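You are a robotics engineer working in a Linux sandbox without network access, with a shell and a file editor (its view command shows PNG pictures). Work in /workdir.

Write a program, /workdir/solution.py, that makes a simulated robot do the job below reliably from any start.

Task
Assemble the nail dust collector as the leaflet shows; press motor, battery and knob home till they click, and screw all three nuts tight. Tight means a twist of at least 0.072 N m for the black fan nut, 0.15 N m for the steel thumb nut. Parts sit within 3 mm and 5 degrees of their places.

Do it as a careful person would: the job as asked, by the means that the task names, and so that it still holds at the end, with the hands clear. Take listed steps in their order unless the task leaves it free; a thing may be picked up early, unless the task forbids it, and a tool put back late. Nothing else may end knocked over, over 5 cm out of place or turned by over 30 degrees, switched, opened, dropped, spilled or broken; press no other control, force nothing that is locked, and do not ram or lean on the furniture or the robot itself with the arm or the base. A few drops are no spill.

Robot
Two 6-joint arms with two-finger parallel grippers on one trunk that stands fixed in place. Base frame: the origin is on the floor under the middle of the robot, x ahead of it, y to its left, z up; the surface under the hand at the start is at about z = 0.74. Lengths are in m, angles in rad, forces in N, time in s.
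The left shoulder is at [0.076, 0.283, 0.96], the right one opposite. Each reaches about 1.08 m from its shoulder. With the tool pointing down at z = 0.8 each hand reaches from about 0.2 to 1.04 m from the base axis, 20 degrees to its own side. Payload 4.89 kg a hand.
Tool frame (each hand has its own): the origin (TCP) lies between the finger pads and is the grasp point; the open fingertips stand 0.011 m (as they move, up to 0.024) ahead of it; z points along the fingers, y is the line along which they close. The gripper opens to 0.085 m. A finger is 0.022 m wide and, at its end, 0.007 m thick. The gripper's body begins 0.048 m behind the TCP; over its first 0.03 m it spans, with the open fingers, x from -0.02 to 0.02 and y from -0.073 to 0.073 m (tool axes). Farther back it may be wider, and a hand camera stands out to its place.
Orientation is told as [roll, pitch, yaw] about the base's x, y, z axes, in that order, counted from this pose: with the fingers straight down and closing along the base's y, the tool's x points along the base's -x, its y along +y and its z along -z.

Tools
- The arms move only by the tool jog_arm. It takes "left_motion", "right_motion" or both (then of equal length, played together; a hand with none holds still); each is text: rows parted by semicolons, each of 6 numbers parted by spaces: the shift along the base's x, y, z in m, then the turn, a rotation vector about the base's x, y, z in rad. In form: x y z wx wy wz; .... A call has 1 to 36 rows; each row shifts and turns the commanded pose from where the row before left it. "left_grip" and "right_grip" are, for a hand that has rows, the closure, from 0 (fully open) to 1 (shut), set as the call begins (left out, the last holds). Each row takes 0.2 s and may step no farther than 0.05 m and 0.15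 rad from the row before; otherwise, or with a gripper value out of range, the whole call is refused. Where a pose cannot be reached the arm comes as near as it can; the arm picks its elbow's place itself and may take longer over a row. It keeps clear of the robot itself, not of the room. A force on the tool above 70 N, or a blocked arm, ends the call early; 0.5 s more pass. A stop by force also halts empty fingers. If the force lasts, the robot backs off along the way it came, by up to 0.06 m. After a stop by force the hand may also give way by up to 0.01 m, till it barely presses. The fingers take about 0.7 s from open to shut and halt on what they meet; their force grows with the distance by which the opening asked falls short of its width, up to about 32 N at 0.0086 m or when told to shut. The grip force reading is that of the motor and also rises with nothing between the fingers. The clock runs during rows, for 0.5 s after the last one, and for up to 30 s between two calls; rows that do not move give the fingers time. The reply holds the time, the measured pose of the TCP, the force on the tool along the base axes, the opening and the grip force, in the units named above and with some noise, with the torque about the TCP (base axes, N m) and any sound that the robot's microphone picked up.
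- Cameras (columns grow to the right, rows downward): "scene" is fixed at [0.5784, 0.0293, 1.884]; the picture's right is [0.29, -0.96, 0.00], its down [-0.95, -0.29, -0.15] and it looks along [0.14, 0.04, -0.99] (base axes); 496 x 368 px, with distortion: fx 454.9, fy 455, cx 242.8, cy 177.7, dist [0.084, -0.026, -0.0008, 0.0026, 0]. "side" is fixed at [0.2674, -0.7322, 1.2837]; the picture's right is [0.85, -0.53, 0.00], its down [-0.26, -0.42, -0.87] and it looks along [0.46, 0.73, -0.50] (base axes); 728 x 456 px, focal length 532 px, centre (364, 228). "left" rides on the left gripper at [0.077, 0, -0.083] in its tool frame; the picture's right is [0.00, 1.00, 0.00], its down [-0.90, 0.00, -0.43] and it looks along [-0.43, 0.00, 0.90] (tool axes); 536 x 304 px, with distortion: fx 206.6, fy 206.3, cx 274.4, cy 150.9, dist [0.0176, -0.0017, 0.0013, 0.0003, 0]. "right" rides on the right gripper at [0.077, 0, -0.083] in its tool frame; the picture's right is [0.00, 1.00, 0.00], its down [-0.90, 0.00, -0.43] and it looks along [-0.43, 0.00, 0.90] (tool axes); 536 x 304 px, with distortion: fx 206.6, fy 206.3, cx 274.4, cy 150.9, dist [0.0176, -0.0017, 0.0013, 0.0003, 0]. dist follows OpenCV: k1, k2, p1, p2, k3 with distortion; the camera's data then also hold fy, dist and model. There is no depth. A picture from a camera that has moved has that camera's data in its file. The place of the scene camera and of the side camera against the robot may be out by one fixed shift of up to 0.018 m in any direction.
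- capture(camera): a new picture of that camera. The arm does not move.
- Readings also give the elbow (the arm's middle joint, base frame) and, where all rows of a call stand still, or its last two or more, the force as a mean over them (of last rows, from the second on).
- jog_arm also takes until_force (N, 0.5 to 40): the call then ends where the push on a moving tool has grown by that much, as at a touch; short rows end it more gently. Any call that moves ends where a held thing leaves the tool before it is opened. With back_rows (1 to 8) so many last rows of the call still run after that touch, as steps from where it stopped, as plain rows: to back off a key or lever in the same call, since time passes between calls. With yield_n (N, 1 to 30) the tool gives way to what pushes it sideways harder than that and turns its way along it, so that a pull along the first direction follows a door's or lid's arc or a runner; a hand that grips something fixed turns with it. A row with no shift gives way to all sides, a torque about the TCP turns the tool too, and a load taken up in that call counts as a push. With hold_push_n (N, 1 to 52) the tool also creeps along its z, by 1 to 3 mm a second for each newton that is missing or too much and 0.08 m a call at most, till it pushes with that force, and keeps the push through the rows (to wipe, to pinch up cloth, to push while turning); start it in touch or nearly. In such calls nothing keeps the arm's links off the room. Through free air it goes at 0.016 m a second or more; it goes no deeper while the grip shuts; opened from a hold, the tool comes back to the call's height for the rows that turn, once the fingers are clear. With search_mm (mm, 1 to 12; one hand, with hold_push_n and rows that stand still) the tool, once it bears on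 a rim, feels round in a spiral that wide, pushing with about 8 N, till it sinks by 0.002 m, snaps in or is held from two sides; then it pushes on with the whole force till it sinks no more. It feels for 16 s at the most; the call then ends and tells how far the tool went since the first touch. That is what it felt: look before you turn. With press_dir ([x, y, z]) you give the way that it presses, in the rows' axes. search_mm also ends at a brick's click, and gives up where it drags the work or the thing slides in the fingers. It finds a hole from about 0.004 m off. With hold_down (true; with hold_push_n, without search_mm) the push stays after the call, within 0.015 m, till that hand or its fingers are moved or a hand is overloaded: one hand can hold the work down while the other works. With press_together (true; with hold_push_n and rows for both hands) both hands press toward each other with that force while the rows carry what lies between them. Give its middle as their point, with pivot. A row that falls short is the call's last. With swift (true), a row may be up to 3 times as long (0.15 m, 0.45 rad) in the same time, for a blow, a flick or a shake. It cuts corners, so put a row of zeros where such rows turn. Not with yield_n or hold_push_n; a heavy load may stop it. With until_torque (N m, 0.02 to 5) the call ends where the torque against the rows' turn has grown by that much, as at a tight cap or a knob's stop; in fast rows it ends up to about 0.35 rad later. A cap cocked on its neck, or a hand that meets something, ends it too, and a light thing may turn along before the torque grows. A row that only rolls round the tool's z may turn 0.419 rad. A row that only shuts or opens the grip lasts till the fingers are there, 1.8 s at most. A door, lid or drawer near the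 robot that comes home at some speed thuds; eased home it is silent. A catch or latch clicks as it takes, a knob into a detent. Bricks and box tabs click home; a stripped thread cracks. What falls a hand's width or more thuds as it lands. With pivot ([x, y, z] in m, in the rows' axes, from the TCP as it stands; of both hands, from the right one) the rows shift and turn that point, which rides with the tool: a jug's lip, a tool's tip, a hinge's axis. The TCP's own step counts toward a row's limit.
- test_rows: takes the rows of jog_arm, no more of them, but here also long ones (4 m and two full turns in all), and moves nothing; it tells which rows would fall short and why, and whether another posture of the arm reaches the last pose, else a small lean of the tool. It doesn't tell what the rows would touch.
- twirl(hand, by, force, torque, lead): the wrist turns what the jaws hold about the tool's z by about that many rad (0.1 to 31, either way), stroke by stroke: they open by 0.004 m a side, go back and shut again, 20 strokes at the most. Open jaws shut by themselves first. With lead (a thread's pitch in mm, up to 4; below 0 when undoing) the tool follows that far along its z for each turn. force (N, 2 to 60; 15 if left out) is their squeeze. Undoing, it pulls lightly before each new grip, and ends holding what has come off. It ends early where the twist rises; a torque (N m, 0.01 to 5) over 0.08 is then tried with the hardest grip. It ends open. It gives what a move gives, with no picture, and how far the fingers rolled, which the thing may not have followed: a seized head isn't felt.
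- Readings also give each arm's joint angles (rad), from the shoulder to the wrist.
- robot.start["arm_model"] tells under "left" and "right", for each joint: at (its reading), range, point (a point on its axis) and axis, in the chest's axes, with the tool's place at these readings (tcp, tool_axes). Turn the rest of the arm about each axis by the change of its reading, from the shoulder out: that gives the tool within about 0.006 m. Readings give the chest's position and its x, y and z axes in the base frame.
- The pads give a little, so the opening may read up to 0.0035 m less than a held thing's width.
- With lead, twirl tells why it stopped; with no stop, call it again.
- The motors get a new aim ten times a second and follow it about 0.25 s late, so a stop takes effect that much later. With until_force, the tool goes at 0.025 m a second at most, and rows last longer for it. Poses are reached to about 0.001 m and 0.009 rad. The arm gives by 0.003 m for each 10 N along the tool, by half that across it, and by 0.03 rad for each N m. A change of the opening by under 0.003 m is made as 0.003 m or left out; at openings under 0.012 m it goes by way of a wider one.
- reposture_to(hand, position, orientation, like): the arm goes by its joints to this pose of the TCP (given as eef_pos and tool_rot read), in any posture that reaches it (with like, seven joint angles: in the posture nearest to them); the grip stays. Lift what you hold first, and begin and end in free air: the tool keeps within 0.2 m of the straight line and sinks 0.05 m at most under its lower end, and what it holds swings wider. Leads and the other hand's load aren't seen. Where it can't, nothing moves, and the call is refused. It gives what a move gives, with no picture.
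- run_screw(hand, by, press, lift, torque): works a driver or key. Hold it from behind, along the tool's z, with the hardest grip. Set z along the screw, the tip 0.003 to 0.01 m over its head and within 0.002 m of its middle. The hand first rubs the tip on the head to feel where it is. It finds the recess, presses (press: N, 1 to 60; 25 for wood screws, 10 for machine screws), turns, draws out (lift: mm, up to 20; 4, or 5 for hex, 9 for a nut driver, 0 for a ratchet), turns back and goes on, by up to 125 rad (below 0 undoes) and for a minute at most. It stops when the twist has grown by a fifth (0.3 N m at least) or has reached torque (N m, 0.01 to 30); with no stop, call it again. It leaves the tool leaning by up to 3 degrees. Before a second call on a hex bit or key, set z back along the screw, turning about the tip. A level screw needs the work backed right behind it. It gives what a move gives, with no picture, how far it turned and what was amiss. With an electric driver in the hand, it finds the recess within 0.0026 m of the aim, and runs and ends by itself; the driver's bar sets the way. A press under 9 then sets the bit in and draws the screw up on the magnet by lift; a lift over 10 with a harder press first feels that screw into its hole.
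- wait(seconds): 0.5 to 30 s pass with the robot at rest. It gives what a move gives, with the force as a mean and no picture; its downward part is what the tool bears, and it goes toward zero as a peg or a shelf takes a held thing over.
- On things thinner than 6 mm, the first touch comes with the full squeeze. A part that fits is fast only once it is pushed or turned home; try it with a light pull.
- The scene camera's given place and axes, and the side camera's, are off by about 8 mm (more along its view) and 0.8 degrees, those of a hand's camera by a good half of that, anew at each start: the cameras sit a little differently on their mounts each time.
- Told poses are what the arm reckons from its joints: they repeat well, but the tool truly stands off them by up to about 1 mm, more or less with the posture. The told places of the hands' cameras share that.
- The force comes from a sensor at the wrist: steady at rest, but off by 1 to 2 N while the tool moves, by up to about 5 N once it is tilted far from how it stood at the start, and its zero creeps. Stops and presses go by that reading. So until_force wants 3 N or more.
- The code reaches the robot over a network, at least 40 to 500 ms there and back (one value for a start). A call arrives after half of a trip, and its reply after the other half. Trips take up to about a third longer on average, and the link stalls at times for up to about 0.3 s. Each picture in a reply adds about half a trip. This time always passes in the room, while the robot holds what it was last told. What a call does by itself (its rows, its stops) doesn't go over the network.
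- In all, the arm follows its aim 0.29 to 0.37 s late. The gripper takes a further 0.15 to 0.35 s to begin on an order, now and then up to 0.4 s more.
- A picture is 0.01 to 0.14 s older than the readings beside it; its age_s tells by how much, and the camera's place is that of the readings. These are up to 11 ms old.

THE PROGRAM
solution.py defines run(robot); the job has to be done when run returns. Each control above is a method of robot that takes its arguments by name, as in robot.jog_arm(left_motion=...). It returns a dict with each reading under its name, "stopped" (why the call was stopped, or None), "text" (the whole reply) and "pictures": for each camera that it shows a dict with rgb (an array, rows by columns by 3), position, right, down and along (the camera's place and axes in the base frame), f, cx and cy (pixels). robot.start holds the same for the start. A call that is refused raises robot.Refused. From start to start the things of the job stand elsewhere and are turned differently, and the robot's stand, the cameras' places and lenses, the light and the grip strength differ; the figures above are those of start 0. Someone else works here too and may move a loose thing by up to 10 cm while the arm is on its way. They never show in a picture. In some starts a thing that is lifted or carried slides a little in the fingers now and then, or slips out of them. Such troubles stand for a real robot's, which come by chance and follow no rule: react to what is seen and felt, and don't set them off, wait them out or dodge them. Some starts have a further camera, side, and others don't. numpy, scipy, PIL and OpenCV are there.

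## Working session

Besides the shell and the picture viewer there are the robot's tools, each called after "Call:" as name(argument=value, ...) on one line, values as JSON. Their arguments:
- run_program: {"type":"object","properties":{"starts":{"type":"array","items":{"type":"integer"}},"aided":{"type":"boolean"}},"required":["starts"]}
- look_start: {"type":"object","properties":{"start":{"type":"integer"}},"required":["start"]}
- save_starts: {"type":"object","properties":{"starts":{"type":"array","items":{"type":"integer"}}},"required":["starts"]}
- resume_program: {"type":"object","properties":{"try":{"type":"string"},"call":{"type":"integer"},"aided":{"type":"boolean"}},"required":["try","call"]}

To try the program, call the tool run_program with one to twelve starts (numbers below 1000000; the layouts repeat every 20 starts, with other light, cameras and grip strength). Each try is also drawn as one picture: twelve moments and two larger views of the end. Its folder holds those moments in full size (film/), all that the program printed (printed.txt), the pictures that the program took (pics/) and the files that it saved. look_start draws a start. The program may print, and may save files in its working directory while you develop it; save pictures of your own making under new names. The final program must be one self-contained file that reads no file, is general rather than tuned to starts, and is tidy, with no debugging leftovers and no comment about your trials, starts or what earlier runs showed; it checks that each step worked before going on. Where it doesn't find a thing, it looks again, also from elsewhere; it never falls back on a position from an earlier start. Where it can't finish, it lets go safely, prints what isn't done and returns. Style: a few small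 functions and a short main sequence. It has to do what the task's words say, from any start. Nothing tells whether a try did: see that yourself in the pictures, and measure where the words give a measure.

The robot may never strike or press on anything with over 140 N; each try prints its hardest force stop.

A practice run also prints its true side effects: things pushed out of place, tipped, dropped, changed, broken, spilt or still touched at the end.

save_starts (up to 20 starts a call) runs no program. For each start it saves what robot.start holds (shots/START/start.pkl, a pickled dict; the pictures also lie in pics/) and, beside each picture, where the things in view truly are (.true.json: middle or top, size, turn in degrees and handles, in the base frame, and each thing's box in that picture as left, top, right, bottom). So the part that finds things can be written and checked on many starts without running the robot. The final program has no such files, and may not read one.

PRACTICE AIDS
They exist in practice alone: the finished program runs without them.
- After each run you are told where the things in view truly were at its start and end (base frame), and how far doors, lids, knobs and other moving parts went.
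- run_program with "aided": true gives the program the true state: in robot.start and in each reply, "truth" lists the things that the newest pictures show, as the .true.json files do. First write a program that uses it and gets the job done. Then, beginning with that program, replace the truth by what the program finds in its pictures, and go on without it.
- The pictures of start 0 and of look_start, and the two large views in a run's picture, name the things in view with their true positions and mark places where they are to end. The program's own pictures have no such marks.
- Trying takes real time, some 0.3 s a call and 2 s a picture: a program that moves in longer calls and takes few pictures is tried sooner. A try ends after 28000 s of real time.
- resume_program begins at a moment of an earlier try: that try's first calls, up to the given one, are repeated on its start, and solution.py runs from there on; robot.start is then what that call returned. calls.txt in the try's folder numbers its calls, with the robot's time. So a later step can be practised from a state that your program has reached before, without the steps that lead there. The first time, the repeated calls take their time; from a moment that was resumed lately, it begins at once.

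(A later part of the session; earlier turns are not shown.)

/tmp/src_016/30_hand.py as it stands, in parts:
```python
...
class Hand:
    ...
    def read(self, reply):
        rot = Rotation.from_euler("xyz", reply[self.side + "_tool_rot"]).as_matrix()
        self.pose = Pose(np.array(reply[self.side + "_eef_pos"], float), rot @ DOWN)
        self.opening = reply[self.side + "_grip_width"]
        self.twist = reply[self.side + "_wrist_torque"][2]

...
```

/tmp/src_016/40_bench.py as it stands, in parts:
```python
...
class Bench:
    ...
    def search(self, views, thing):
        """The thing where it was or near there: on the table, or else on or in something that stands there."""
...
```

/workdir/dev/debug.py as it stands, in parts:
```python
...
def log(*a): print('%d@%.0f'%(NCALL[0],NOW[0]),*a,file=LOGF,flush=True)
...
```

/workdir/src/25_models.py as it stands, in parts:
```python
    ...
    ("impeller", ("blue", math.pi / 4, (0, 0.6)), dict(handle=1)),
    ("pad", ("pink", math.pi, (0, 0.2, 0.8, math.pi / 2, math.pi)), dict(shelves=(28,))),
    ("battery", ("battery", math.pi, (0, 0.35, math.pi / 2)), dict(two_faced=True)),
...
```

Call:
run_program(starts=[47,48,49,57,62,58,60,45,55,52,54,56], aided=true)

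```text
start 47: the program ran to its end; ended at 1248 s after 670 calls; force stops 0; side effects: none; picture: runs/016_start47/film.png
truly, at the start (base frame, m): dust collector housing middle [0.631, 0.0, 0.79], turned -81.0 degrees; fan impeller middle [0.678, 0.21, 0.761], turned -90.0 degrees; pleated filter middle [0.747, 0.386, 0.76], turned -29.0 degrees; copper grille middle [0.663, -0.25, 0.764], turned -90.0 degrees; wrist pad middle [0.727, -0.442, 0.761], turned -27.0 degrees; fan motor middle [0.542, 0.423, 0.767], turned -9.0 degrees; black fan nut middle [0.603, 0.376, 0.755], turned -53.0 degrees; steel thumb nut middle [0.533, -0.291, 0.754], turned 13.0 degrees; steel thumb nut middle [0.484, -0.288, 0.751], turned -121.0 degrees; battery pack middle [0.436, -0.454, 0.762], turned 43.0 degrees; speed knob middle [0.576, 0.224, 0.756], turned 131.0 degrees; right dust collector parts board middle [0.623, -0.302, 0.744], turned -90.0 degrees; left dust collector parts board middle [0.616, 0.277, 0.744], turned -90.0 degrees; dust collector leaflet middle [0.87, -0.006, 0.873], turned -92.0 degrees
truly, at the end (base frame, m): dust collector housing middle [0.63, 0.001, 0.79], turned -81.0 degrees; fan impeller middle [0.623, 0.042, 0.769], turned -82.0 degrees; pleated filter middle [0.623, 0.042, 0.813], turned -81.0 degrees; copper grille middle [0.624, 0.043, 0.826], turned 99.0 degrees; wrist pad middle [0.664, -0.067, 0.825], turned -81.0 degrees; fan motor middle [0.624, 0.042, 0.769], turned -82.0 degrees; black fan nut middle [0.624, 0.042, 0.789], turned 62.0 degrees; steel thumb nut middle [0.551, 0.031, 0.836], turned 124.0 degrees; steel thumb nut middle [0.696, 0.053, 0.836], turned -24.0 degrees; battery pack middle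 [0.665, -0.067, 0.802], turned 99.0 degrees; speed knob middle [0.587, -0.079, 0.818], turned 133.0 degrees; right dust collector parts board middle [0.623, -0.302, 0.744], turned -90.0 degrees; left dust collector parts board middle [0.616, 0.277, 0.744], turned -90.0 degrees
161@288 TROUBLE the fan_nut is not where it was
fan_nut [10, 11, 12]; thumb_nut [2, 2, 2]; thumb_nut [23, 32, 33]; thumb_nut [25, 29, 38]; END 1248 s, 670 calls, 123 views

start 48: the program ran to its end; ended at 1430 s after 716 calls; force stops 0; side effects: none; picture: runs/016_start48/film.png
truly, at the start (base frame, m): dust collector housing middle [0.625, -0.013, 0.79], turned -87.0 degrees; fan impeller middle [0.664, 0.186, 0.761], turned -67.0 degrees; pleated filter middle [0.682, 0.36, 0.76], turned -116.0 degrees; copper grille middle [0.646, -0.243, 0.764], turned -89.0 degrees; wrist pad middle [0.659, -0.4, 0.762], turned 15.0 degrees; fan motor middle [0.539, 0.329, 0.77], turned -111.0 degrees; black fan nut middle [0.561, 0.252, 0.755], turned -30.0 degrees; steel thumb nut middle [0.433, -0.335, 0.747], turned 145.0 degrees; steel thumb nut middle [0.491, -0.306, 0.754], turned 150.0 degrees; battery pack middle [0.456, -0.394, 0.767], turned 88.0 degrees; speed knob middle [0.541, 0.208, 0.756], turned -89.0 degrees; right dust collector parts board middle [0.606, -0.296, 0.744], turned -89.0 degrees; left dust collector parts board middle [0.616, 0.279, 0.744], turned -89.0 degrees; dust collector leaflet middle [0.872, -0.1, 0.873], turned -90.0 degrees
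truly, at the end (base frame, m): dust collector housing middle [0.625, -0.012, 0.79], turned -87.0 degrees; fan impeller middle [0.623, 0.03, 0.769], turned -43.0 degrees; pleated filter middle [0.622, 0.029, 0.813], turned -87.0 degrees; copper grille middle [0.622, 0.03, 0.826], turned -87.0 degrees; wrist pad middle [0.652, -0.083, 0.825], turned 93.0 degrees; fan motor middle [0.622, 0.03, 0.77], turned -88.0 degrees; black fan nut middle [0.622, 0.03, 0.789], turned 66.0 degrees; steel thumb nut middle [0.695, 0.034, 0.836], turned -54.0 degrees; steel thumb nut middle [0.549, 0.026, 0.836], turned -98.0 degrees; battery pack middle [0.652, -0.083, 0.802], turned -87.0 degrees; speed knob middle [0.573, -0.087, 0.818], turned -85.0 degrees; right dust collector parts board middle [0.606, -0.296, 0.744], turned -89.0 degrees; left dust collector parts board middle [0.616, 0.279, 0.744], turned -89.0 degrees
83@155 TROUBLE the motor slipped out
fan_nut [9, 12, 15]; 277@532 TROUBLE the filter slipped out
thumb_nut [25, 28, 32]; 455@901 TROUBLE the thumb_nut slipped out
thumb_nut [28, 29, 31]; 586@1158 TROUBLE the battery slipped out
END 1430 s, 716 calls, 136 views

start 49: the program ran to its end; ended at 1299 s after 750 calls; force stops 0; side effects: none; picture: runs/016_start49/film.png
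truly, at the start (base frame, m): dust collector housing middle [0.707, -0.027, 0.79], turned -87.0 degrees; fan impeller middle [0.785, 0.214, 0.761], turned -90.0 degrees; pleated filter middle [0.827, 0.422, 0.759], turned -85.0 degrees; copper grille middle [0.754, -0.248, 0.764], turned -177.0 degrees; wrist pad middle [0.795, -0.435, 0.762], turned -128.0 degrees; fan motor middle [0.682, 0.309, 0.77], turned -178.0 degrees; black fan nut middle [0.64, 0.419, 0.751], turned -43.0 degrees; steel thumb nut middle [0.63, -0.337, 0.754], turned 138.0 degrees; steel thumb nut middle [0.585, -0.391, 0.751], turned 49.0 degrees; battery pack middle [0.623, -0.465, 0.766], turned 27.0 degrees; speed knob middle [0.674, 0.163, 0.756], turned -95.0 degrees; right dust collector parts board middle [0.723, -0.302, 0.744], turned -90.0 degrees; left dust collector parts board middle [0.723, 0.282, 0.744], turned -90.0 degrees
truly, at the end (base frame, m): dust collector housing middle [0.707, -0.027, 0.79], turned -88.0 degrees; fan impeller middle [0.705, 0.015, 0.769], turned -88.0 degrees; pleated filter middle [0.705, 0.015, 0.813], turned -88.0 degrees; copper grille middle [0.706, 0.016, 0.826], turned 92.0 degrees; wrist pad middle [0.733, -0.098, 0.825], turned -88.0 degrees; fan motor middle [0.705, 0.015, 0.77], turned -178.0 degrees; black fan nut middle [0.705, 0.015, 0.789], turned -21.0 degrees; steel thumb nut middle [0.632, 0.012, 0.836], turned -116.0 degrees; steel thumb nut middle [0.778, 0.018, 0.836], turned 178.0 degrees; battery pack middle [0.734, -0.098, 0.802], turned 92.0 degrees; speed knob middle [0.655, -0.101, 0.818], turned -103.0 degrees; right dust collector parts board middle [0.723, -0.302, 0.744], turned -90.0 degrees; left dust collector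 parts board middle [0.723, 0.282, 0.744], turned -90.0 degrees
fan_nut [14, 15, 16]; 262@455 TROUBLE the filter slipped out
thumb_nut [27, 27, 34]; 480@842 TROUBLE the thumb_nut slipped out
507@884 TROUBLE the thumb_nut slipped out
thumb_nut [25, 30, 32]; 672@1156 TROUBLE the pad slipped out
END 1299 s, 750 calls, 140 views

start 57: the program ran to its end; ended at 1314 s after 744 calls; force stops 0; side effects: none; picture: runs/016_start57/film.png
truly, at the start (base frame, m): dust collector housing middle [0.861, 0.029, 0.79], turned -81.0 degrees; fan impeller middle [0.918, 0.241, 0.761], turned 26.0 degrees; pleated filter middle [0.937, 0.414, 0.76], turned 77.0 degrees; copper grille middle [0.913, -0.2, 0.764], turned -90.0 degrees; wrist pad middle [0.927, -0.361, 0.762], turned 56.0 degrees; fan motor middle [0.798, 0.402, 0.77], turned -90.0 degrees; black fan nut middle [0.793, 0.332, 0.755], turned -90.0 degrees; steel thumb nut middle [0.796, -0.276, 0.754], turned 132.0 degrees; steel thumb nut middle [0.679, -0.413, 0.747], turned -56.0 degrees; battery pack middle [0.685, -0.271, 0.762], turned -2.0 degrees; speed knob middle [0.831, 0.459, 0.756], turned 140.0 degrees; right dust collector parts board middle [0.873, -0.252, 0.744], turned -90.0 degrees; left dust collector parts board middle [0.873, 0.332, 0.744], turned -90.0 degrees
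truly, at the end (base frame, m): dust collector housing middle [0.823, 0.03, 0.79], turned -80.0 degrees; fan impeller middle [0.816, 0.072, 0.769], turned 54.0 degrees; pleated filter middle [0.816, 0.072, 0.813], turned 100.0 degrees; copper grille middle [0.816, 0.073, 0.826], turned 100.0 degrees; wrist pad middle [0.859, -0.037, 0.825], turned 100.0 degrees; fan motor middle [0.816, 0.072, 0.77], turned -80.0 degrees; black fan nut middle [0.816, 0.072, 0.789], turned 30.0 degrees; steel thumb nut middle [0.744, 0.06, 0.836], turned -73.0 degrees; steel thumb nut middle [0.888, 0.084, 0.836], turned 63.0 degrees; battery pack middle [0.859, -0.036, 0.802], turned -81.0 degrees; speed knob middle [0.781, -0.05, 0.818], turned 142.0 degrees
118@194 TROUBLE the impeller is not where it was
fan_nut [12, 12, 12]; 391@682 TROUBLE the thumb_nut slipped out
thumb_nut [22, 23, 26]; thumb_nut [23, 26, 27]; END 1314 s, 744 calls, 145 views

start 62: the program ran to its end; ended at 1163 s after 599 calls; force stops 0; side effects: none; picture: runs/016_start62/film.png
truly, at the start (base frame, m): dust collector housing middle [0.606, -0.029, 0.79], turned -92.0 degrees; fan impeller middle [0.685, 0.214, 0.761], turned -90.0 degrees; pleated filter middle [0.668, 0.385, 0.76], turned 77.0 degrees; copper grille middle [0.663, -0.25, 0.764], turned -90.0 degrees; wrist pad middle [0.643, -0.423, 0.762], turned -157.0 degrees; fan motor middle [0.554, 0.373, 0.77], turned 135.0 degrees; black fan nut middle [0.606, 0.239, 0.755], turned 131.0 degrees; steel thumb nut middle [0.448, -0.237, 0.747], turned 0.0 degrees; steel thumb nut middle [0.456, -0.313, 0.747], turned 47.0 degrees; battery pack middle [0.393, -0.269, 0.762], turned 176.0 degrees; speed knob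 middle [0.546, 0.186, 0.756], turned -170.0 degrees; left dust collector parts board middle [0.623, 0.282, 0.744], turned -90.0 degrees; right dust collector parts board middle [0.623, -0.302, 0.744], turned -90.0 degrees; dust collector leaflet middle [0.863, -0.01, 0.873], turned -90.0 degrees
truly, at the end (base frame, m): dust collector housing middle [0.606, -0.03, 0.79], turned -95.0 degrees; fan impeller middle [0.61, 0.012, 0.769], turned -97.0 degrees; pleated filter middle [0.61, 0.011, 0.813], turned 85.0 degrees; copper grille middle [0.61, 0.012, 0.826], turned -95.0 degrees; wrist pad middle [0.623, -0.104, 0.825], turned -95.0 degrees; fan motor middle [0.61, 0.012, 0.77], turned 84.0 degrees; black fan nut middle [0.61, 0.012, 0.789], turned -103.0 degrees; steel thumb nut middle [0.682, 0.005, 0.836], turned 107.0 degrees; steel thumb nut middle [0.537, 0.019, 0.836], turned 152.0 degrees; battery pack middle [0.623, -0.104, 0.802], turned 85.0 degrees; speed knob middle [0.544, -0.096, 0.818], turned -168.0 degrees; right dust collector parts board middle [0.623, -0.302, 0.744], turned -90.0 degrees; left dust collector parts board middle [0.623, 0.282, 0.744], turned -90.0 degrees
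fan_nut [12, 14, 15]; thumb_nut [28, 35, 39]; thumb_nut [30, 32, 35]; 521@1010 TROUBLE the pad slipped out
END 1163 s, 599 calls, 108 views

start 58: the program ran to its end; ended at 1082 s after 615 calls; force stops 0; side effects: none; picture: runs/016_start58/film.png
truly, at the start (base frame, m): dust collector housing middle [0.636, -0.017, 0.79], turned -102.0 degrees; fan impeller middle [0.685, 0.214, 0.761], turned -90.0 degrees; pleated filter middle [0.712, 0.378, 0.76], turned -120.0 degrees; copper grille middle [0.663, -0.25, 0.764], turned -90.0 degrees; wrist pad middle [0.72, -0.382, 0.762], turned -96.0 degrees; fan motor middle [0.539, 0.392, 0.77], turned -177.0 degrees; black fan nut middle [0.586, 0.287, 0.755], turned 79.0 degrees; steel thumb nut middle [0.481, -0.311, 0.747], turned -85.0 degrees; steel thumb nut middle [0.393, -0.286, 0.747], turned 133.0 degrees; battery pack middle [0.536, -0.446, 0.767], turned -110.0 degrees; speed knob middle [0.547, 0.185, 0.756], turned -52.0 degrees; right dust collector parts board middle [0.623, -0.302, 0.744], turned -90.0 degrees; left dust collector parts board middle [0.623, 0.282, 0.744], turned -90.0 degrees
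truly, at the end (base frame, m): dust collector housing middle [0.634, -0.017, 0.79], turned -102.0 degrees; fan impeller middle [0.643, 0.024, 0.769], turned -103.0 degrees; pleated filter middle [0.642, 0.024, 0.813], turned -102.0 degrees; copper grille middle [0.643, 0.024, 0.826], turned -102.0 degrees; wrist pad middle [0.643, -0.092, 0.825], turned -102.0 degrees; fan motor middle [0.643, 0.024, 0.77], turned 168.0 degrees; black fan nut middle [0.643, 0.024, 0.789], turned -165.0 degrees; steel thumb nut middle [0.571, 0.039, 0.836], turned 31.0 degrees; steel thumb nut middle [0.714, 0.009, 0.836], turned -114.0 degrees; battery pack middle [0.643, -0.092, 0.802], turned -102.0 degrees; speed knob middle [0.565, -0.076, 0.818], turned -47.0 degrees; right dust collector parts board middle [0.623, -0.302, 0.744], turned -90.0 degrees; left dust collector parts board middle [0.623, 0.282, 0.744], turned -90.0 degrees
fan_nut [10, 11, 12]; thumb_nut [24, 24, 26]; 399@696 TROUBLE the thumb_nut is not where it was
thumb_nut [24, 24, 26]; END 1082 s, 615 calls, 111 views

start 60: the program ran to its end; ended at 2311 s after 987 calls; force stops 0; side effects: none; picture: runs/016_start60/film.png
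truly, at the start (base frame, m): dust collector housing middle [0.727, 0.034, 0.79], turned -105.0 degrees; fan impeller middle [0.785, 0.264, 0.761], turned -90.0 degrees; pleated filter middle [0.863, 0.455, 0.759], turned -129.0 degrees; copper grille middle [0.763, -0.2, 0.764], turned -90.0 degrees; wrist pad middle [0.79, -0.347, 0.762], turned 149.0 degrees; fan motor middle [0.644, 0.354, 0.77], turned 28.0 degrees; black fan nut middle [0.713, 0.406, 0.755], turned 28.0 degrees; steel thumb nut middle [0.647, -0.262, 0.754], turned 31.0 degrees; steel thumb nut middle [0.606, -0.31, 0.754], turned -17.0 degrees; battery pack middle [0.578, -0.382, 0.767], turned -11.0 degrees; speed knob middle [0.649, 0.229, 0.756], turned 165.0 degrees; right dust collector parts board middle [0.723, -0.252, 0.744], turned -90.0 degrees; left dust collector parts board middle [0.723, 0.332, 0.744], turned -90.0 degrees
truly, at the end (base frame, m): dust collector housing middle [0.727, 0.036, 0.79], turned -105.0 degrees; fan impeller middle [0.738, 0.077, 0.769], turned -108.0 degrees; pleated filter middle [0.738, 0.077, 0.813], turned -105.0 degrees; copper grille middle [0.738, 0.077, 0.826], turned 75.0 degrees; wrist pad middle [0.453, -0.005, 0.754], turned -89.0 degrees; fan motor middle [0.738, 0.077, 0.77], turned -17.0 degrees; black fan nut middle [0.738, 0.077, 0.789], turned 140.0 degrees; steel thumb nut middle [0.809, 0.058, 0.836], turned 141.0 degrees; steel thumb nut middle [0.668, 0.096, 0.836], turned 70.0 degrees; battery pack middle [0.731, -0.039, 0.802], turned -105.0 degrees; speed knob middle [0.649, 0.229, 0.756], turned 165.0 degrees; right dust collector parts board middle [0.724, -0.253, 0.744], turned -90.0 degrees; left dust collector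 parts board middle [0.723, 0.332, 0.744], turned -90.0 degrees
107@223 TROUBLE the impeller is not where it was
fan_nut [10, 14, 15]; thumb_nut [22, 26, 31]; thumb_nut [24, 26, 28]; 544@1212 TROUBLE the pad is not where it was
746@1716 TROUBLE the pad was not found or could not be stood upright
959@2237 TROUBLE the pad was not found or could not be stood upright
l.moved(-tool.R[:, 2] * 0.045), grasp.opening)
    ~~~~~~~~~~~~^^^^^^^^^^^^^^^^^^^^^^^^^^^^^^^^^^^^^^^^^^^^^^^^^^^^^^^^
  File "solution.py", line 812, in travel
    hand.go(goal, step=0.015)
    ~~~~~~~^^^^^^^^^^^^^^^^^^
  File "solution.py", line 678, in go
    stopped = self.jog(rows[i:i + 36], opening)
  File "solution.py", line 646, in jog
    reply = self.call(self.robot.jog_arm, **options)
  File "solution.py", line 629, in call
    reply = control(**arguments)
  File "solution.py", line 1389, in jog_arm
    if NOW[0]>CAP[0]: raise Cap()
                      ^^^^^^^^^^^
<run_path>.Cap

start 45: the program ran to its end; ended at 1222 s after 644 calls; force stops 0; side effects: none; picture: runs/016_start45/film.png
truly, at the start (base frame, m): dust collector housing middle [0.672, 0.056, 0.79], turned -91.0 degrees; fan impeller middle [0.71, 0.284, 0.761], turned 2.0 degrees; pleated filter middle [0.773, 0.447, 0.76], turned 49.0 degrees; copper grille middle [0.713, -0.2, 0.764], turned -90.0 degrees; wrist pad middle [0.747, -0.385, 0.762], turned 144.0 degrees; fan motor middle [0.623, 0.435, 0.77], turned -76.0 degrees; black fan nut middle [0.593, 0.211, 0.755], turned -99.0 degrees; steel thumb nut middle [0.421, -0.249, 0.747], turned 55.0 degrees; steel thumb nut middle [0.535, -0.233, 0.751], turned -76.0 degrees; battery pack middle [0.499, -0.374, 0.759], turned 6.0 degrees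; speed knob middle [0.61, 0.26, 0.756], turned -90.0 degrees; left dust collector parts board middle [0.673, 0.332, 0.744], turned -90.0 degrees; right dust collector parts board middle [0.673, -0.252, 0.744], turned -90.0 degrees
truly, at the end (base frame, m): dust collector housing middle [0.669, 0.056, 0.79], turned -91.0 degrees; fan impeller middle [0.67, 0.099, 0.769], turned -2.0 degrees; pleated filter middle [0.67, 0.098, 0.813], turned 89.0 degrees; copper grille middle [0.67, 0.098, 0.826], turned -91.0 degrees; wrist pad middle [0.692, -0.016, 0.825], turned 89.0 degrees; fan motor middle [0.67, 0.098, 0.77], turned -91.0 degrees; black fan nut middle [0.67, 0.098, 0.789], turned 75.0 degrees; steel thumb nut middle [0.597, 0.1, 0.836], turned 171.0 degrees; steel thumb nut middle [0.743, 0.097, 0.836], turned 34.0 degrees; battery pack middle [0.692, -0.016, 0.802], turned 89.0 degrees; speed knob middle [0.613, -0.015, 0.818], turned -88.0 degrees; left dust collector parts board middle [0.673, 0.332, 0.744], turned -90.0 degrees; right dust collector parts board middle [0.674, -0.251, 0.744], turned -90.0 degrees
fan_nut [11, 12, 13]; thumb_nut [25, 25, 26]; thumb_nut [27, 27, 28]; END 1221 s, 644 calls, 110 views

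start 55: the program ran to its end; ended at 1199 s after 654 calls; force stops 0; side effects: none; picture: runs/016_start55/film.png
truly, at the start (base frame, m): dust collector housing middle [0.671, 0.006, 0.79], turned -78.0 degrees; fan impeller middle [0.718, 0.208, 0.761], turned 85.0 degrees; pleated filter middle [0.794, 0.392, 0.76], turned -50.0 degrees; copper grille middle [0.713, -0.25, 0.764], turned -90.0 degrees; wrist pad middle [0.813, -0.419, 0.759], turned -12.0 degrees; fan motor middle [0.6, 0.228, 0.77], turned -74.0 degrees; black fan nut middle [0.648, 0.434, 0.75], turned 88.0 degrees; steel thumb nut middle [0.563, -0.438, 0.752], turned 172.0 degrees; steel thumb nut middle [0.59, -0.27, 0.754], turned -37.0 degrees; battery pack middle [0.511, -0.349, 0.766], turned 122.0 degrees; speed knob middle [0.818, 0.273, 0.748], turned 123.0 degrees; right dust collector parts board middle [0.673, -0.302, 0.744], turned -90.0 degrees; left dust collector parts board middle [0.673, 0.282, 0.744], turned -90.0 degrees
truly, at the end (base frame, m): dust collector housing middle [0.67, 0.007, 0.79], turned -79.0 degrees; fan impeller middle [0.662, 0.048, 0.769], turned 101.0 degrees; pleated filter middle [0.662, 0.048, 0.813], turned -80.0 degrees; copper grille middle [0.663, 0.048, 0.826], turned 101.0 degrees; wrist pad middle [0.706, -0.06, 0.825], turned -79.0 degrees; fan motor middle [0.662, 0.049, 0.77], turned -79.0 degrees; black fan nut middle [0.662, 0.049, 0.789], turned -153.0 degrees; steel thumb nut middle [0.734, 0.062, 0.836], turned 136.0 degrees; steel thumb nut middle [0.591, 0.035, 0.836], turned 74.0 degrees; battery pack middle [0.707, -0.059, 0.802], turned 100.0 degrees; speed knob middle [0.629, -0.074, 0.818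], turned 127.0 degrees; right dust collector parts board middle [0.673, -0.302, 0.744], turned -90.0 degrees; left dust collector parts board middle [0.673, 0.282, 0.744], turned -90.0 degrees
167@286 TROUBLE the fan_nut is not where it was
fan_nut [11, 11, 11]; thumb_nut [24, 24, 32]; thumb_nut [25, 28, 33]; END 1199 s, 654 calls, 123 views

start 52: the program ran to its end; ended at 1353 s after 657 calls; force stops 0; side effects: none; picture: runs/016_start52/film.png
truly, at the start (base frame, m): dust collector housing middle [0.67, 0.033, 0.79], turned -84.0 degrees; fan impeller middle [0.735, 0.264, 0.761], turned -90.0 degrees; pleated filter middle [0.801, 0.445, 0.76], turned -53.0 degrees; copper grille middle [0.713, -0.2, 0.764], turned -90.0 degrees; wrist pad middle [0.712, -0.391, 0.761], turned 93.0 degrees; fan motor middle [0.598, 0.447, 0.77], turned -11.0 degrees; black fan nut middle [0.637, 0.356, 0.755], turned 28.0 degrees; steel thumb nut middle [0.467, -0.226, 0.747], turned -147.0 degrees; steel thumb nut middle [0.537, -0.332, 0.752], turned -83.0 degrees; battery pack middle [0.567, -0.407, 0.766], turned 79.0 degrees; speed knob middle [0.59, 0.34, 0.756], turned -2.0 degrees; right dust collector parts board middle [0.673, -0.252, 0.744], turned -90.0 degrees; left dust collector parts board middle [0.673, 0.332, 0.744], turned -90.0 degrees
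truly, at the end (base frame, m): dust collector housing middle [0.668, 0.034, 0.79], turned -84.0 degrees; pleated filter middle [0.664, 0.075, 0.813], turned -84.0 degrees; copper grille middle [0.664, 0.076, 0.826], turned 96.0 degrees; wrist pad middle [0.7, -0.036, 0.825], turned 96.0 degrees; fan motor middle [0.664, 0.075, 0.77], turned 5.0 degrees; black fan nut middle [0.664, 0.075, 0.789], turned 141.0 degrees; steel thumb nut middle [0.591, 0.067, 0.836], turned -34.0 degrees; steel thumb nut middle [0.736, 0.083, 0.836], turned 43.0 degrees; battery pack middle [0.7, -0.035, 0.802], turned 96.0 degrees; speed knob middle [0.622, -0.044, 0.818], turned -1.0 degrees; left dust collector parts board middle [0.673, 0.332, 0.744], turned -90.0 degrees; right dust collector parts board middle [0.673, -0.252, 0.744], turned -90.0 degrees
fan_nut [9, 11, 12]; thumb_nut [24, 25, 28]; thumb_nut [21, 22, 26]; 541@1106 TROUBLE the battery is not where it was
END 1353 s, 657 calls, 119 views

start 54: the program ran to its end; ended at 1399 s after 691 calls; force stops 0; side effects: none; picture: runs/016_start54/film.png
truly, at the start (base frame, m): dust collector housing middle [0.653, 0.054, 0.79], turned -89.0 degrees; fan impeller middle [0.716, 0.254, 0.761], turned -95.0 degrees; pleated filter middle [0.806, 0.444, 0.76], turned 64.0 degrees; copper grille middle [0.713, -0.2, 0.764], turned -90.0 degrees; wrist pad middle [0.773, -0.365, 0.762], turned 8.0 degrees; fan motor middle [0.595, 0.459, 0.77], turned 102.0 degrees; black fan nut middle [0.634, 0.27, 0.755], turned -130.0 degrees; steel thumb nut middle [0.492, -0.348, 0.747], turned -32.0 degrees; steel thumb nut middle [0.465, -0.399, 0.747], turned 108.0 degrees; battery pack middle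 [0.484, -0.166, 0.762], turned -153.0 degrees; speed knob middle [0.672, 0.429, 0.756], turned 49.0 degrees; right dust collector parts board middle [0.673, -0.252, 0.744], turned -90.0 degrees; left dust collector parts board middle [0.66, 0.327, 0.744], turned -95.0 degrees
truly, at the end (base frame, m): dust collector housing middle [0.654, 0.054, 0.79], turned -89.0 degrees; fan impeller middle [0.654, 0.096, 0.769], turned -88.0 degrees; pleated filter middle [0.653, 0.096, 0.813], turned 91.0 degrees; copper grille middle [0.654, 0.096, 0.826], turned 91.0 degrees; wrist pad middle [0.678, -0.018, 0.825], turned 90.0 degrees; fan motor middle [0.653, 0.096, 0.77], turned -177.0 degrees; black fan nut middle [0.653, 0.096, 0.789], turned -16.0 degrees; steel thumb nut middle [0.58, 0.095, 0.836], turned 84.0 degrees; steel thumb nut middle [0.726, 0.097, 0.836], turned -133.0 degrees; battery pack middle [0.679, -0.018, 0.802], turned -90.0 degrees; speed knob middle [0.6, -0.018, 0.818], turned 44.0 degrees; left dust collector parts board middle [0.66, 0.327, 0.744], turned -95.0 degrees; right dust collector parts board middle [0.673, -0.252, 0.744], turned -90.0 degrees
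83@171 TROUBLE the motor slipped out
110@219 TROUBLE the motor slipped out
fan_nut [13, 16, 18]; thumb_nut [20, 22, 24]; thumb_nut [21, 21, 22]; 637@1293 TROUBLE the knob slipped out
END 1399 s, 691 calls, 126 views

start 56: the program ran to its end; ended at 1103 s after 575 calls; force stops 0; side effects: none; picture: runs/016_start56/film.png
truly, at the start (base frame, m): dust collector housing middle [0.634, -0.026, 0.79], turned -95.0 degrees; fan impeller middle [0.675, 0.18, 0.761], turned 168.0 degrees; pleated filter middle [0.753, 0.387, 0.76], turned 98.0 degrees; copper grille middle [0.663, -0.25, 0.764], turned -90.0 degrees; wrist pad middle [0.694, -0.402, 0.762], turned -128.0 degrees; fan motor middle [0.539, 0.397, 0.77], turned -142.0 degrees; black fan nut middle [0.587, 0.302, 0.755], turned 105.0 degrees; steel thumb nut middle [0.542, -0.263, 0.754], turned -55.0 degrees; steel thumb nut middle [0.387, -0.457, 0.747], turned -32.0 degrees; battery pack middle [0.382, -0.252, 0.762], turned 169.0 degrees; speed knob middle [0.576, 0.186, 0.756], turned 24.0 degrees; right dust collector parts board middle [0.623, -0.302, 0.744], turned -90.0 degrees; left dust collector parts board middle [0.618, 0.285, 0.744], turned -92.0 degrees; square teal gel bottle middle [0.744, -0.322, 1.5], turned -90.0 degrees; square brown gel bottle middle [0.744, -0.384, 1.5], turned -90.0 degrees; right polish display parts board middle [0.848, -0.282, 1.464], turned -90.0 degrees
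truly, at the end (base frame, m): dust collector housing middle [0.633, -0.027, 0.79], turned -95.0 degrees; fan impeller middle [0.636, 0.015, 0.769], turned 174.0 degrees; pleated filter middle [0.636, 0.015, 0.813], turned 85.0 degrees; copper grille middle [0.636, 0.014, 0.826], turned -95.0 degrees; wrist pad middle [0.65, -0.101, 0.825], turned -95.0 degrees; fan motor middle [0.636, 0.015, 0.77], turned 175.0 degrees; black fan nut middle [0.636, 0.015, 0.789], turned -137.0 degrees; steel thumb nut middle [0.564, 0.022, 0.836], turned 57.0 degrees; steel thumb nut middle [0.709, 0.008, 0.836], turned 84.0 degrees; battery pack middle [0.65, -0.101, 0.802], turned 84.0 degrees; speed knob middle [0.571, -0.094, 0.818], turned 22.0 degrees; right dust collector parts board middle [0.623, -0.302, 0.744], turned -90.0 degrees; left dust collector parts board middle [0.618, 0.285, 0.744], turned -92.0 degrees
fan_nut [10, 11, 12]; thumb_nut [25, 31, 37]; thumb_nut [25, 29, 29]; END 1103 s, 575 calls, 102 views
```

```bash
cd /workdir; W=210 ./lg 016_start60 0 64; W=210 ./lg 016_start60 100 125;  W=210 ./lg 016_start60 520 660
```

```text
8@13 find_housing -> housing [728.3 33.5 740. ] y-104.6 t0.0 s0.65 v2
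21@38 calibrate -> True [726.5 33.9 740. ] y-104.6 t0.0 m0.59 mount [-1.5 2.4 -4.3] [9.3 2.9 1.9] v8
48@84 calibrate -> True [726.1 32.8 740. ] y-104.7 t0.0 m0.61 mount [ 2.4 -2.3 -11.7] [ 9.2 -5.4 -2.5] v20
51@89 find_wall -> 0.6460000000000002 v21
63@106 take_stock -> leaflet [870.4 128.8 740. ] y-88.7 t0.0 s0.42
 board [ 721.7 -251.1 740. ] y0.0 t0.0 s0.57
 board [721.3 331. 740. ] y90.0 t0.0 s0.71
 grille [ 762.1 -199.7 748. ] y90.1 t0.0 s0.64
 filter [860.6 454.2 747.1] y50.5 t5.2 s0.70
 impeller [783.5 263.1 748. ] y0.7 t0.0 s0.82
 pad [ 789.3 -346.5 768.4] y87.1 t176.5 s0.54
 battery [ 585.3 -384. 746.6] y169.3 t23.9 s0.62
 motor [642.2 353.3 748. ] y27.8 t0.0 s0.78
 knob [647.6 228. 748. ] y0.8 t0.0 s0.72
 fan_nut [711.5 405.3 748. ] y-2.0 t0.0 s0.83
 thumb_nut [ 604.8 -309.6 748. ] y170.7 t0.0 s0.67
 thumb_nut [ 643.3 -258.4 750. ] y-71.1 t20.4 s0.66 v27
63@106 draw_near -> [726.1 32.8 740. ] y-104.7 t0.0 v27
63@106 install =========== motor
104@217 search -> impeller [783.6 263.5 748. ] y0.5 t0.0 s0.61 v37
104@217 inspect -> left impeller [783.6 263.5 748. ] y0.5 t0.0 s0.61 v37
104@217 best_grasp -> price 0 sq 1 wall 198 str 632 [783.6 263.5 785.7] head 0.01 tilt 0.00 w26 o42 room {} v37
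107@223 TROUBLE the impeller is not where it was
114@235 refit_housing -> True [725.4 33.3 740. ] y-104.6 t0.0 ['0.53', '0.77'] v40
121@250 search -> impeller [764.7 342.7 748. ] y40.0 t0.0 s0.64 v43
520@1142 check_load v92 was 0.46 slid 0.63 dz 0.6 free 0.65 d [ 0.3 -0.4 0.4] t1.1
520@1142 refit_housing -> True [726.1 35.4 740. ] y-105.2 t0.0 ['0.38', '0.48', '0.48'] v92
523@1150 r feel{5} [730.3 -40.3 851.6] yaw -0.27 F [ 0.9 0.4 -4.4] T [8. 2. 0.] w 38.1 ff 35 r15 touch
524@1159 r {push 12, 'search_mm': 4} [730.8 -38. 845. ] yaw -0.26 F [-0.5 0.5 0. ] T [ 8. -2. 4.] w 38.1 ff 35 r10 it sank and bears again, or is held from two sides; the commanded pose is now the measured one 
524@1159 bring_in -> goal [729.9 -40.7 836.2] off [0.9 2.7 8.8] v92
525@1162 r {push 30} [730.9 -38.8 835.3] yaw -0.27 F [-7.1 -3.5 27.6] T [18. 24. -3.] w 38.1 ff 35 HEARD snap 
531@1174 refit_housing -> True [726.6 36.5 740. ] y-105.4 t0.0 ['0.43', '0.54'] v94
531@1174 in_place -> [ 0.1 2.1 -2.4] y0.5 t1.4 m0.49 v94
531@1174 install =========== pad
541@1191 search -> pad [ 789.5 -346. 767.7] y-152.3 t175.7 s0.47 v97
541@1191 inspect -> right pad [ 789.5 -346. 767.7] y-152.3 t175.7 s0.47 v97
541@1191 best_grasp -> price 224 sq 0 wall 959 str 550 [ 786.7 -351.6 769.8] head 1.03 tilt 0.55 w56 o72 room {'board': 2.7} v97
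544@1212 TROUBLE the pad is not where it was
551@1225 refit_housing -> True [726.7 36.5 740. ] y-105.4 t0.0 ['0.46', '0.57'] v100
558@1240 search -> pad [ 789.7 -346.7 769.7] y-121.0 t179.6 s0.56 v103
558@1240 inspect -> right pad [ 789.7 -346.7 769.7] y-121.0 t179.6 s0.56 v103
558@1240 best_grasp -> price 223 sq 0 wall 849 str 714 [ 791.6 -343.4 769.2] head -2.11 tilt 0.55 w56 o72 room {'board': 2.1} v103
564@1267 r feel{6} [ 791.9 -343.9 768.9] yaw -2.11 F [ 0.6 -1.6 1.9] T [ 36. 1. -12.] w 72.5 ff 0 
566@1270 take -> w 55.9 held [ 3.3 0. -2.1] y-90.0 t148.2 v104
566@1270 set_down right
566@1270 free_spot -> [497.8 -3.5 740. ] v104
570@1283 r feel{4} [510.9 -3.6 795.3] yaw 0.00 F [ 0.2 -2.3 2.5] T [ 25. -12. -25.] w 55.9 ff 35 r12 touch
584@1306 search -> pad [562.9 -3.5 769.8] y86.3 t178.7 s0.59 v107
594@1334 search -> pad [562.6 -4. 770.2] y-129.7 t178.5 s0.58 v110
594@1334 inspect -> right pad [562.6 -4. 770.2] y-129.7 t178.5 s0.58 v110
594@1334 best_grasp -> price 211 sq 0 wall 575 str 451 [555.5 -3.7 767.6] head 0.01 tilt 0.55 w56 o72 room {} v110
599@1355 r feel{6} [555.6 -2.7 767.7] yaw 0.01 F [-0.5 -0.5 0.6] T [ 9. -2. 7.] w 72.2 ff 0 
601@1359 take -> w 55.9 held [ 7. -0. -1.9] y90.0 t149.0 v111
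601@1359 set_down right
601@1359 free_spot -> [497.8 -3.5 740. ] v111
605@1370 r feel{4} [508.6 -3.9 798.8] yaw 0.01 F [ 0.2 -1.9 2. ] T [ 15. -16. -20.] w 55.9 ff 35 r12 touch
619@1393 search -> pad [449.8 -3.8 770.4] y-131.8 t179.1 s0.60 v114
629@1421 search -> pad [449.8 -3.6 769.9] y22.6 t178.4 s0.57 v117
629@1421 inspect -> right pad [449.8 -3.6 769.9] y22.6 t178.4 s0.57 v117
629@1421 best_grasp -> price 208 sq 0 wall 574 str 635 [460.4 -3.3 764.6] head -0.00 tilt 0.85 w56 o72 room {} v117
634@1442 r feel{6} [461.1 -3. 763.7] yaw -0.00 F [ 0.7 -1.9 1.4] T [ 20. -10. -21.] w 72.5 ff 0 
636@1446 take -> w 55.9 held [-11.7 -0. -4.5] y-90.0 t130.4 v118
636@1446 set_down right
636@1446 free_spot -> [497.8 -3.5 740. ] v118
639@1454 r feel{4} [490.7 -3. 799.3] yaw -0.01 F [-0.6 -0.4 0.8] T [ 8. -2. 7.] w 55.9 ff 34 r13 touch
653@1477 search -> pad [542.7 -3.5 770. ] y173.7 t178.4 s0.57 v121
```

```bash
cd /workdir && python3 - <<'E'
p='src/25_models.py'; s=open(p).read()
s=s.replace("(0, 0.2, 0.8, math.pi / 2, math.pi)), dict(shelves=(28,))","(0, 0.2, 0.8, math.pi / 2)), dict(shelves=(28,))")
open(p,'w').write(s)
E
cat > dev/summ.py <<'E'
import sys,glob,re
for run in sorted(glob.glob('/workdir/runs/%s_*'%sys.argv[1])):
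    out=[]; step=''; cur=''
    for l in open(run+'/log.txt'):
        m=re.search(r'install =+ (\w+)',l)
        if m: out.append(cur); cur=m.group(1)[:3]+':'
        m=re.search(r'bring_in -> .* off \[(.*?)\]',l)
        if m: cur+='(%s)'%','.join(m.group(1).split())
        if 'search_mm' in l: cur+='S'
        if 'HEARD' in l: cur+=''.join({'pop':'P','snap':'s'}.get(w,'['+w+']') for w in re.findall(r'[a-z]+',l.split('HEARD')[1].split(' r')[0])[:3])
        if 'TROUBLE' in l: cur+='!'
        if 'set_down' in l: cur+='D'
        if 'until_torque' in l: cur+='.'
    out.append(cur); print(run[-2:],' '.join(out))
E
python3 dev/summ.py 016; grep -h "calibrate" runs/016_*/log.txt | cut -d' ' -f4-
```

```text
45  mot:(-0.1,-0.2,1.7)s imp:(0.5,0.2,-0.3) fan:(-0.,0.2,4.5)......... fil:(0.,0.2,-0.3) gri:(-0.1,0.1,-0.3) thu:(0.5,-0.1,4.9)......... thu:D(0.1,-0.3,5.1)......... bat:DS(0.9,0.5,10.2)s pad:(0.3,0.1,0.7) kno:S(-2.6,0.1,1.1)s
47  mot:D(0.4,-0.4,1.5)s imp:(0.1,-0.4,-0.2) fan:!(-0.,0.5,4.4)P.s..P.s..... fil:S(-0.8,0.1,-0.2) gri:(0.1,0.4,0.8) thu:S(-0.7,-0.3,4.3)......... thu:D(0.6,0.1,4.8)......... bat:S(0.5,0.3,9.7)s pad:(0.3,-0.1,0.2) kno:S(-0.9,0.4,1.3)s
48  mot:!(0.1,0.4,2.3)s imp:(0.1,-0.2,-0.6) fan:(-0.2,0.7,4.1)P.s........ fil:!(0.2,-0.1,-0.1) gri:(0.,-0.1,0.) thu:(-0.3,-0.2,5.2)......... thu:!(0.3,0.4,4.8)......... bat:[thud]!DS(1.,1.4,10.)s pad:(0.4,0.2,0.1) kno:S(-0.3,0.6,1.2)s
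49  mot:Ss(-0.5,-0.1,3.) imp:(-0.,-0.4,-0.4) fan:D(-0.4,-0.1,4.1)......... fil:D!D(0.1,-0.2,-0.6) gri:(0.,0.1,-0.1) thu:(-0.7,-0.3,4.7)......... thu:D!D!(0.,-0.2,5.2)......... bat:S(0.3,0.4,10.)s pad:!(0.3,-0.1,-0.) kno:S(-0.2,-0.2,1.4)s
52  mot:(0.4,0.,1.5)s imp:(0.1,0.3,-0.4) fan:SP[the][left](-2.3,3.3,3.1)........s fil:(0.4,-0.,-0.3) gri:(0.3,0.2,0.2) thu:S(-1.,0.,4.7)......... thu:D(0.5,-0.2,4.7)......... bat:!S(0.1,1.3,9.8)s pad:(-0.,0.3,0.3) kno:Ss(0.,0.2,-0.3)
54  mot:!!(0.1,0.2,1.1)s imp:(0.2,0.2,-0.4) fan:(-0.3,0.6,4.4)........P.s fil:(0.4,-0.3,0.7) gri:(0.4,-0.,-0.5) thu:S(-0.8,-0.1,4.2)......... thu:(-0.3,0.8,4.7)......... bat:S(0.1,0.9,9.9)s pad:(0.4,0.7,0.1) kno:!S(0.2,0.2,1.5)s
55  mot:(0.4,-0.3,1.2)s imp:(0.1,-0.,-0.5) fan:D!P(-0.3,-0.3,4.3).s........ fil:S(0.8,2.2,-0.7) gri:(0.2,0.6,-0.) thu:(-0.7,-0.1,4.7)........ thu:D(-0.5,0.7,5.6)......... bat:S(-0.2,0.6,10.1)s pad:(-0.1,0.3,-0.) kno:S(-0.5,0.3,1.3)s
56  mot:(-0.2,-0.2,1.8)s imp:(-0.1,-0.2,-0.3) fan:P(-0.2,-0.1,4.4).sP.s....... fil:(0.5,0.1,-0.4) gri:(0.1,-0.3,0.6) thu:(-0.4,-0.,4.7)......... thu:(0.5,0.,4.7)......... bat:S(1.1,0.2,9.6)s pad:(0.1,0.6,0.1) kno:S(-0.4,-0.1,1.3)s
57  mot:(-0.3,0.,1.4)s imp:!(0.6,0.2,-0.5) fan:(-0.1,0.6,4.)......... fil:(0.3,0.1,-0.2) gri:D(-0.2,0.1,0.1) thu:!(-1.,0.3,5.2)......... thu:DS(-0.9,0.2,4.5)......... bat:S(-0.6,1.,10.2)s pad:(0.4,0.1,0.1) kno:S(-0.4,-0.6,1.2)s
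58  mot:(0.4,-0.1,1.2)s imp:(-0.,0.6,-0.4) fan:(-0.1,0.2,4.4)......... fil:(-0.,-0.5,-0.4) gri:(-0.2,0.2,-0.) thu:(0.2,-0.1,4.6)......... thu:!(0.3,-0.,4.6)......... bat:S(1.1,-0.1,9.2)s pad:(0.1,0.4,0.1) kno:S(-1.6,1.3,0.8)s
60  mot:(0.7,0.4,2.)s imp:!SP[the][left](1.1,-0.9,0.6) fan:(0.4,-0.4,5.6).........s fil:S(2.,2.8,-1.2) gri:(-0.3,0.3,-0.) thu:(-0.1,0.4,4.7)......... thu:(-0.3,0.4,4.5)......... bat:S(0.9,2.7,8.8)s pad:!DDDDDD!DDDDDD!
62  mot:(0.2,0.4,1.6)s imp:(0.1,0.,-0.4) fan:(0.,0.6,4.4)..P.s...... fil:(-0.3,0.1,-0.2) gri:(0.2,0.5,0.2) thu:(-0.5,0.3,5.)......... thu:(0.2,0.3,4.8)......... bat:S(-4.9,0.4,8.)s pad:!(-0.1,0.4,-0.2) kno:S(0.1,-0.,1.3)s
True [671.5  56.  740. ] y-90.8 t0.0 m0.71 mount [ 3.4 -1.1  6.5] [ 4.7 -0.8 -1.6] v8 cpu0
True [670.6  55.7 740. ] y-90.6 t0.0 m0.55 mount [ 1.8 -1.7  2.7] [ 3.7  2.2 -0.2] v20 cpu0
True [630.1  -0.3 740. ] y-81.2 t0.0 m0.63 mount [-5.2 -1.2 -8.4] [-0.6  2.4 -1.5] v8 cpu0
True [630.5   0.  740. ] y-81.0 t0.0 m0.70 mount [-2.9  3.2 -6. ] [7.5 4.1 7.4] v20 cpu0
True [626.  -12.4 740. ] y-87.3 t0.0 m0.69 mount [-0.9 -3.4  3.5] [ 7.4  2.4 -0.2] v8 cpu0
True [625.2 -12.8 740. ] y-87.3 t0.0 m0.71 mount [3.  2.7 2.9] [-1.8 -0.1  0.9] v20 cpu0
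True [706.7 -26.9 740. ] y-87.6 t0.0 m0.70 mount [3.  3.4 4.3] [-0.9  4.6 13.2] v8 cpu0
True [706.5 -26.6 740. ] y-87.4 t0.0 m0.71 mount [ -3.3  -1.8 -11.2] [ 5.7  5.8 -2.6] v20 cpu0
True [669.6  33.4 740. ] y-83.9 t0.0 m0.71 mount [0.2 2.7 4.5] [-1.3  1.7  7.6] v8 cpu0
True [669.4  33.2 740. ] y-83.7 t0.0 m0.61 mount [2.9 1.3 1.5] [12.6  2.4  7. ] v20 cpu0
True [653.   53.8 740. ] y-89.3 t0.0 m0.72 mount [3.1 1.3 1.6] [ 7.9 11.6  2.8] v8 cpu0
True [653.4  53.4 740. ] y-89.3 t0.0 m0.70 mount [1.1 1.1 3.7] [-1.1 10.5 -2.8] v20 cpu0
True [670.8   5.9 740. ] y-77.7 t0.0 m0.69 mount [ 6.1 -2.1 -1.2] [ 2.5 -0.5 -1.6] v8 cpu0
True [670.5   6.  740. ] y-77.5 t0.0 m0.65 mount [ 1.9 -2.5 -3.6] [3.1 2.  3.3] v20 cpu0
True [633.2 -26.  740. ] y-95.2 t0.0 m0.67 mount [ 0.1 -3.5 -0.5] [-4.4 -1.3  1.2] v8 cpu0
True [633.5 -25.9 740. ] y-95.2 t0.0 m0.64 mount [1.1 0.3 0.9] [ 4.8 -8.5  4.3] v20 cpu0
True [861.5  28.7 740. ] y-80.5 t0.0 m0.69 mount [-0.3 -0.6 -6.1] [ 8.  -0.9  9.2] v8 cpu0
True [861.2  28.5 740. ] y-80.6 t0.0 m0.69 mount [-4.6 -0.4  3.6] [-2.6  1.5 -4.2] v20 cpu0
True [635.7 -16.7 740. ] y-101.9 t0.0 m0.71 mount [ 1.7  3.2 -7.8] [-1.8  0.9 -2.8] v8 cpu0
True [635.6 -16.7 740. ] y-101.8 t0.0 m0.70 mount [-1.2 -0.9 -9.7] [-0.8 -1.7  6. ] v20 cpu0
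True [726.5  33.9 740. ] y-104.6 t0.0 m0.59 mount [-1.5  2.4 -4.3] [9.3 2.9 1.9] v8 cpu0
True [726.1  32.8 740. ] y-104.7 t0.0 m0.61 mount [  2.4  -2.3 -11.7] [ 9.2 -5.4 -2.5] v20 cpu0
True [605.8 -29.3 740. ] y-92.4 t0.0 m0.77 mount [ 4.7 -6.2  2.9] [ -6.6 -10.8  -1. ] v8 cpu0
True [605.9 -29.9 740. ] y-92.4 t0.0 m0.68 mount [-3.7  3.4 -3.9] [3.6 1.  4.1] v20 cpu0
```

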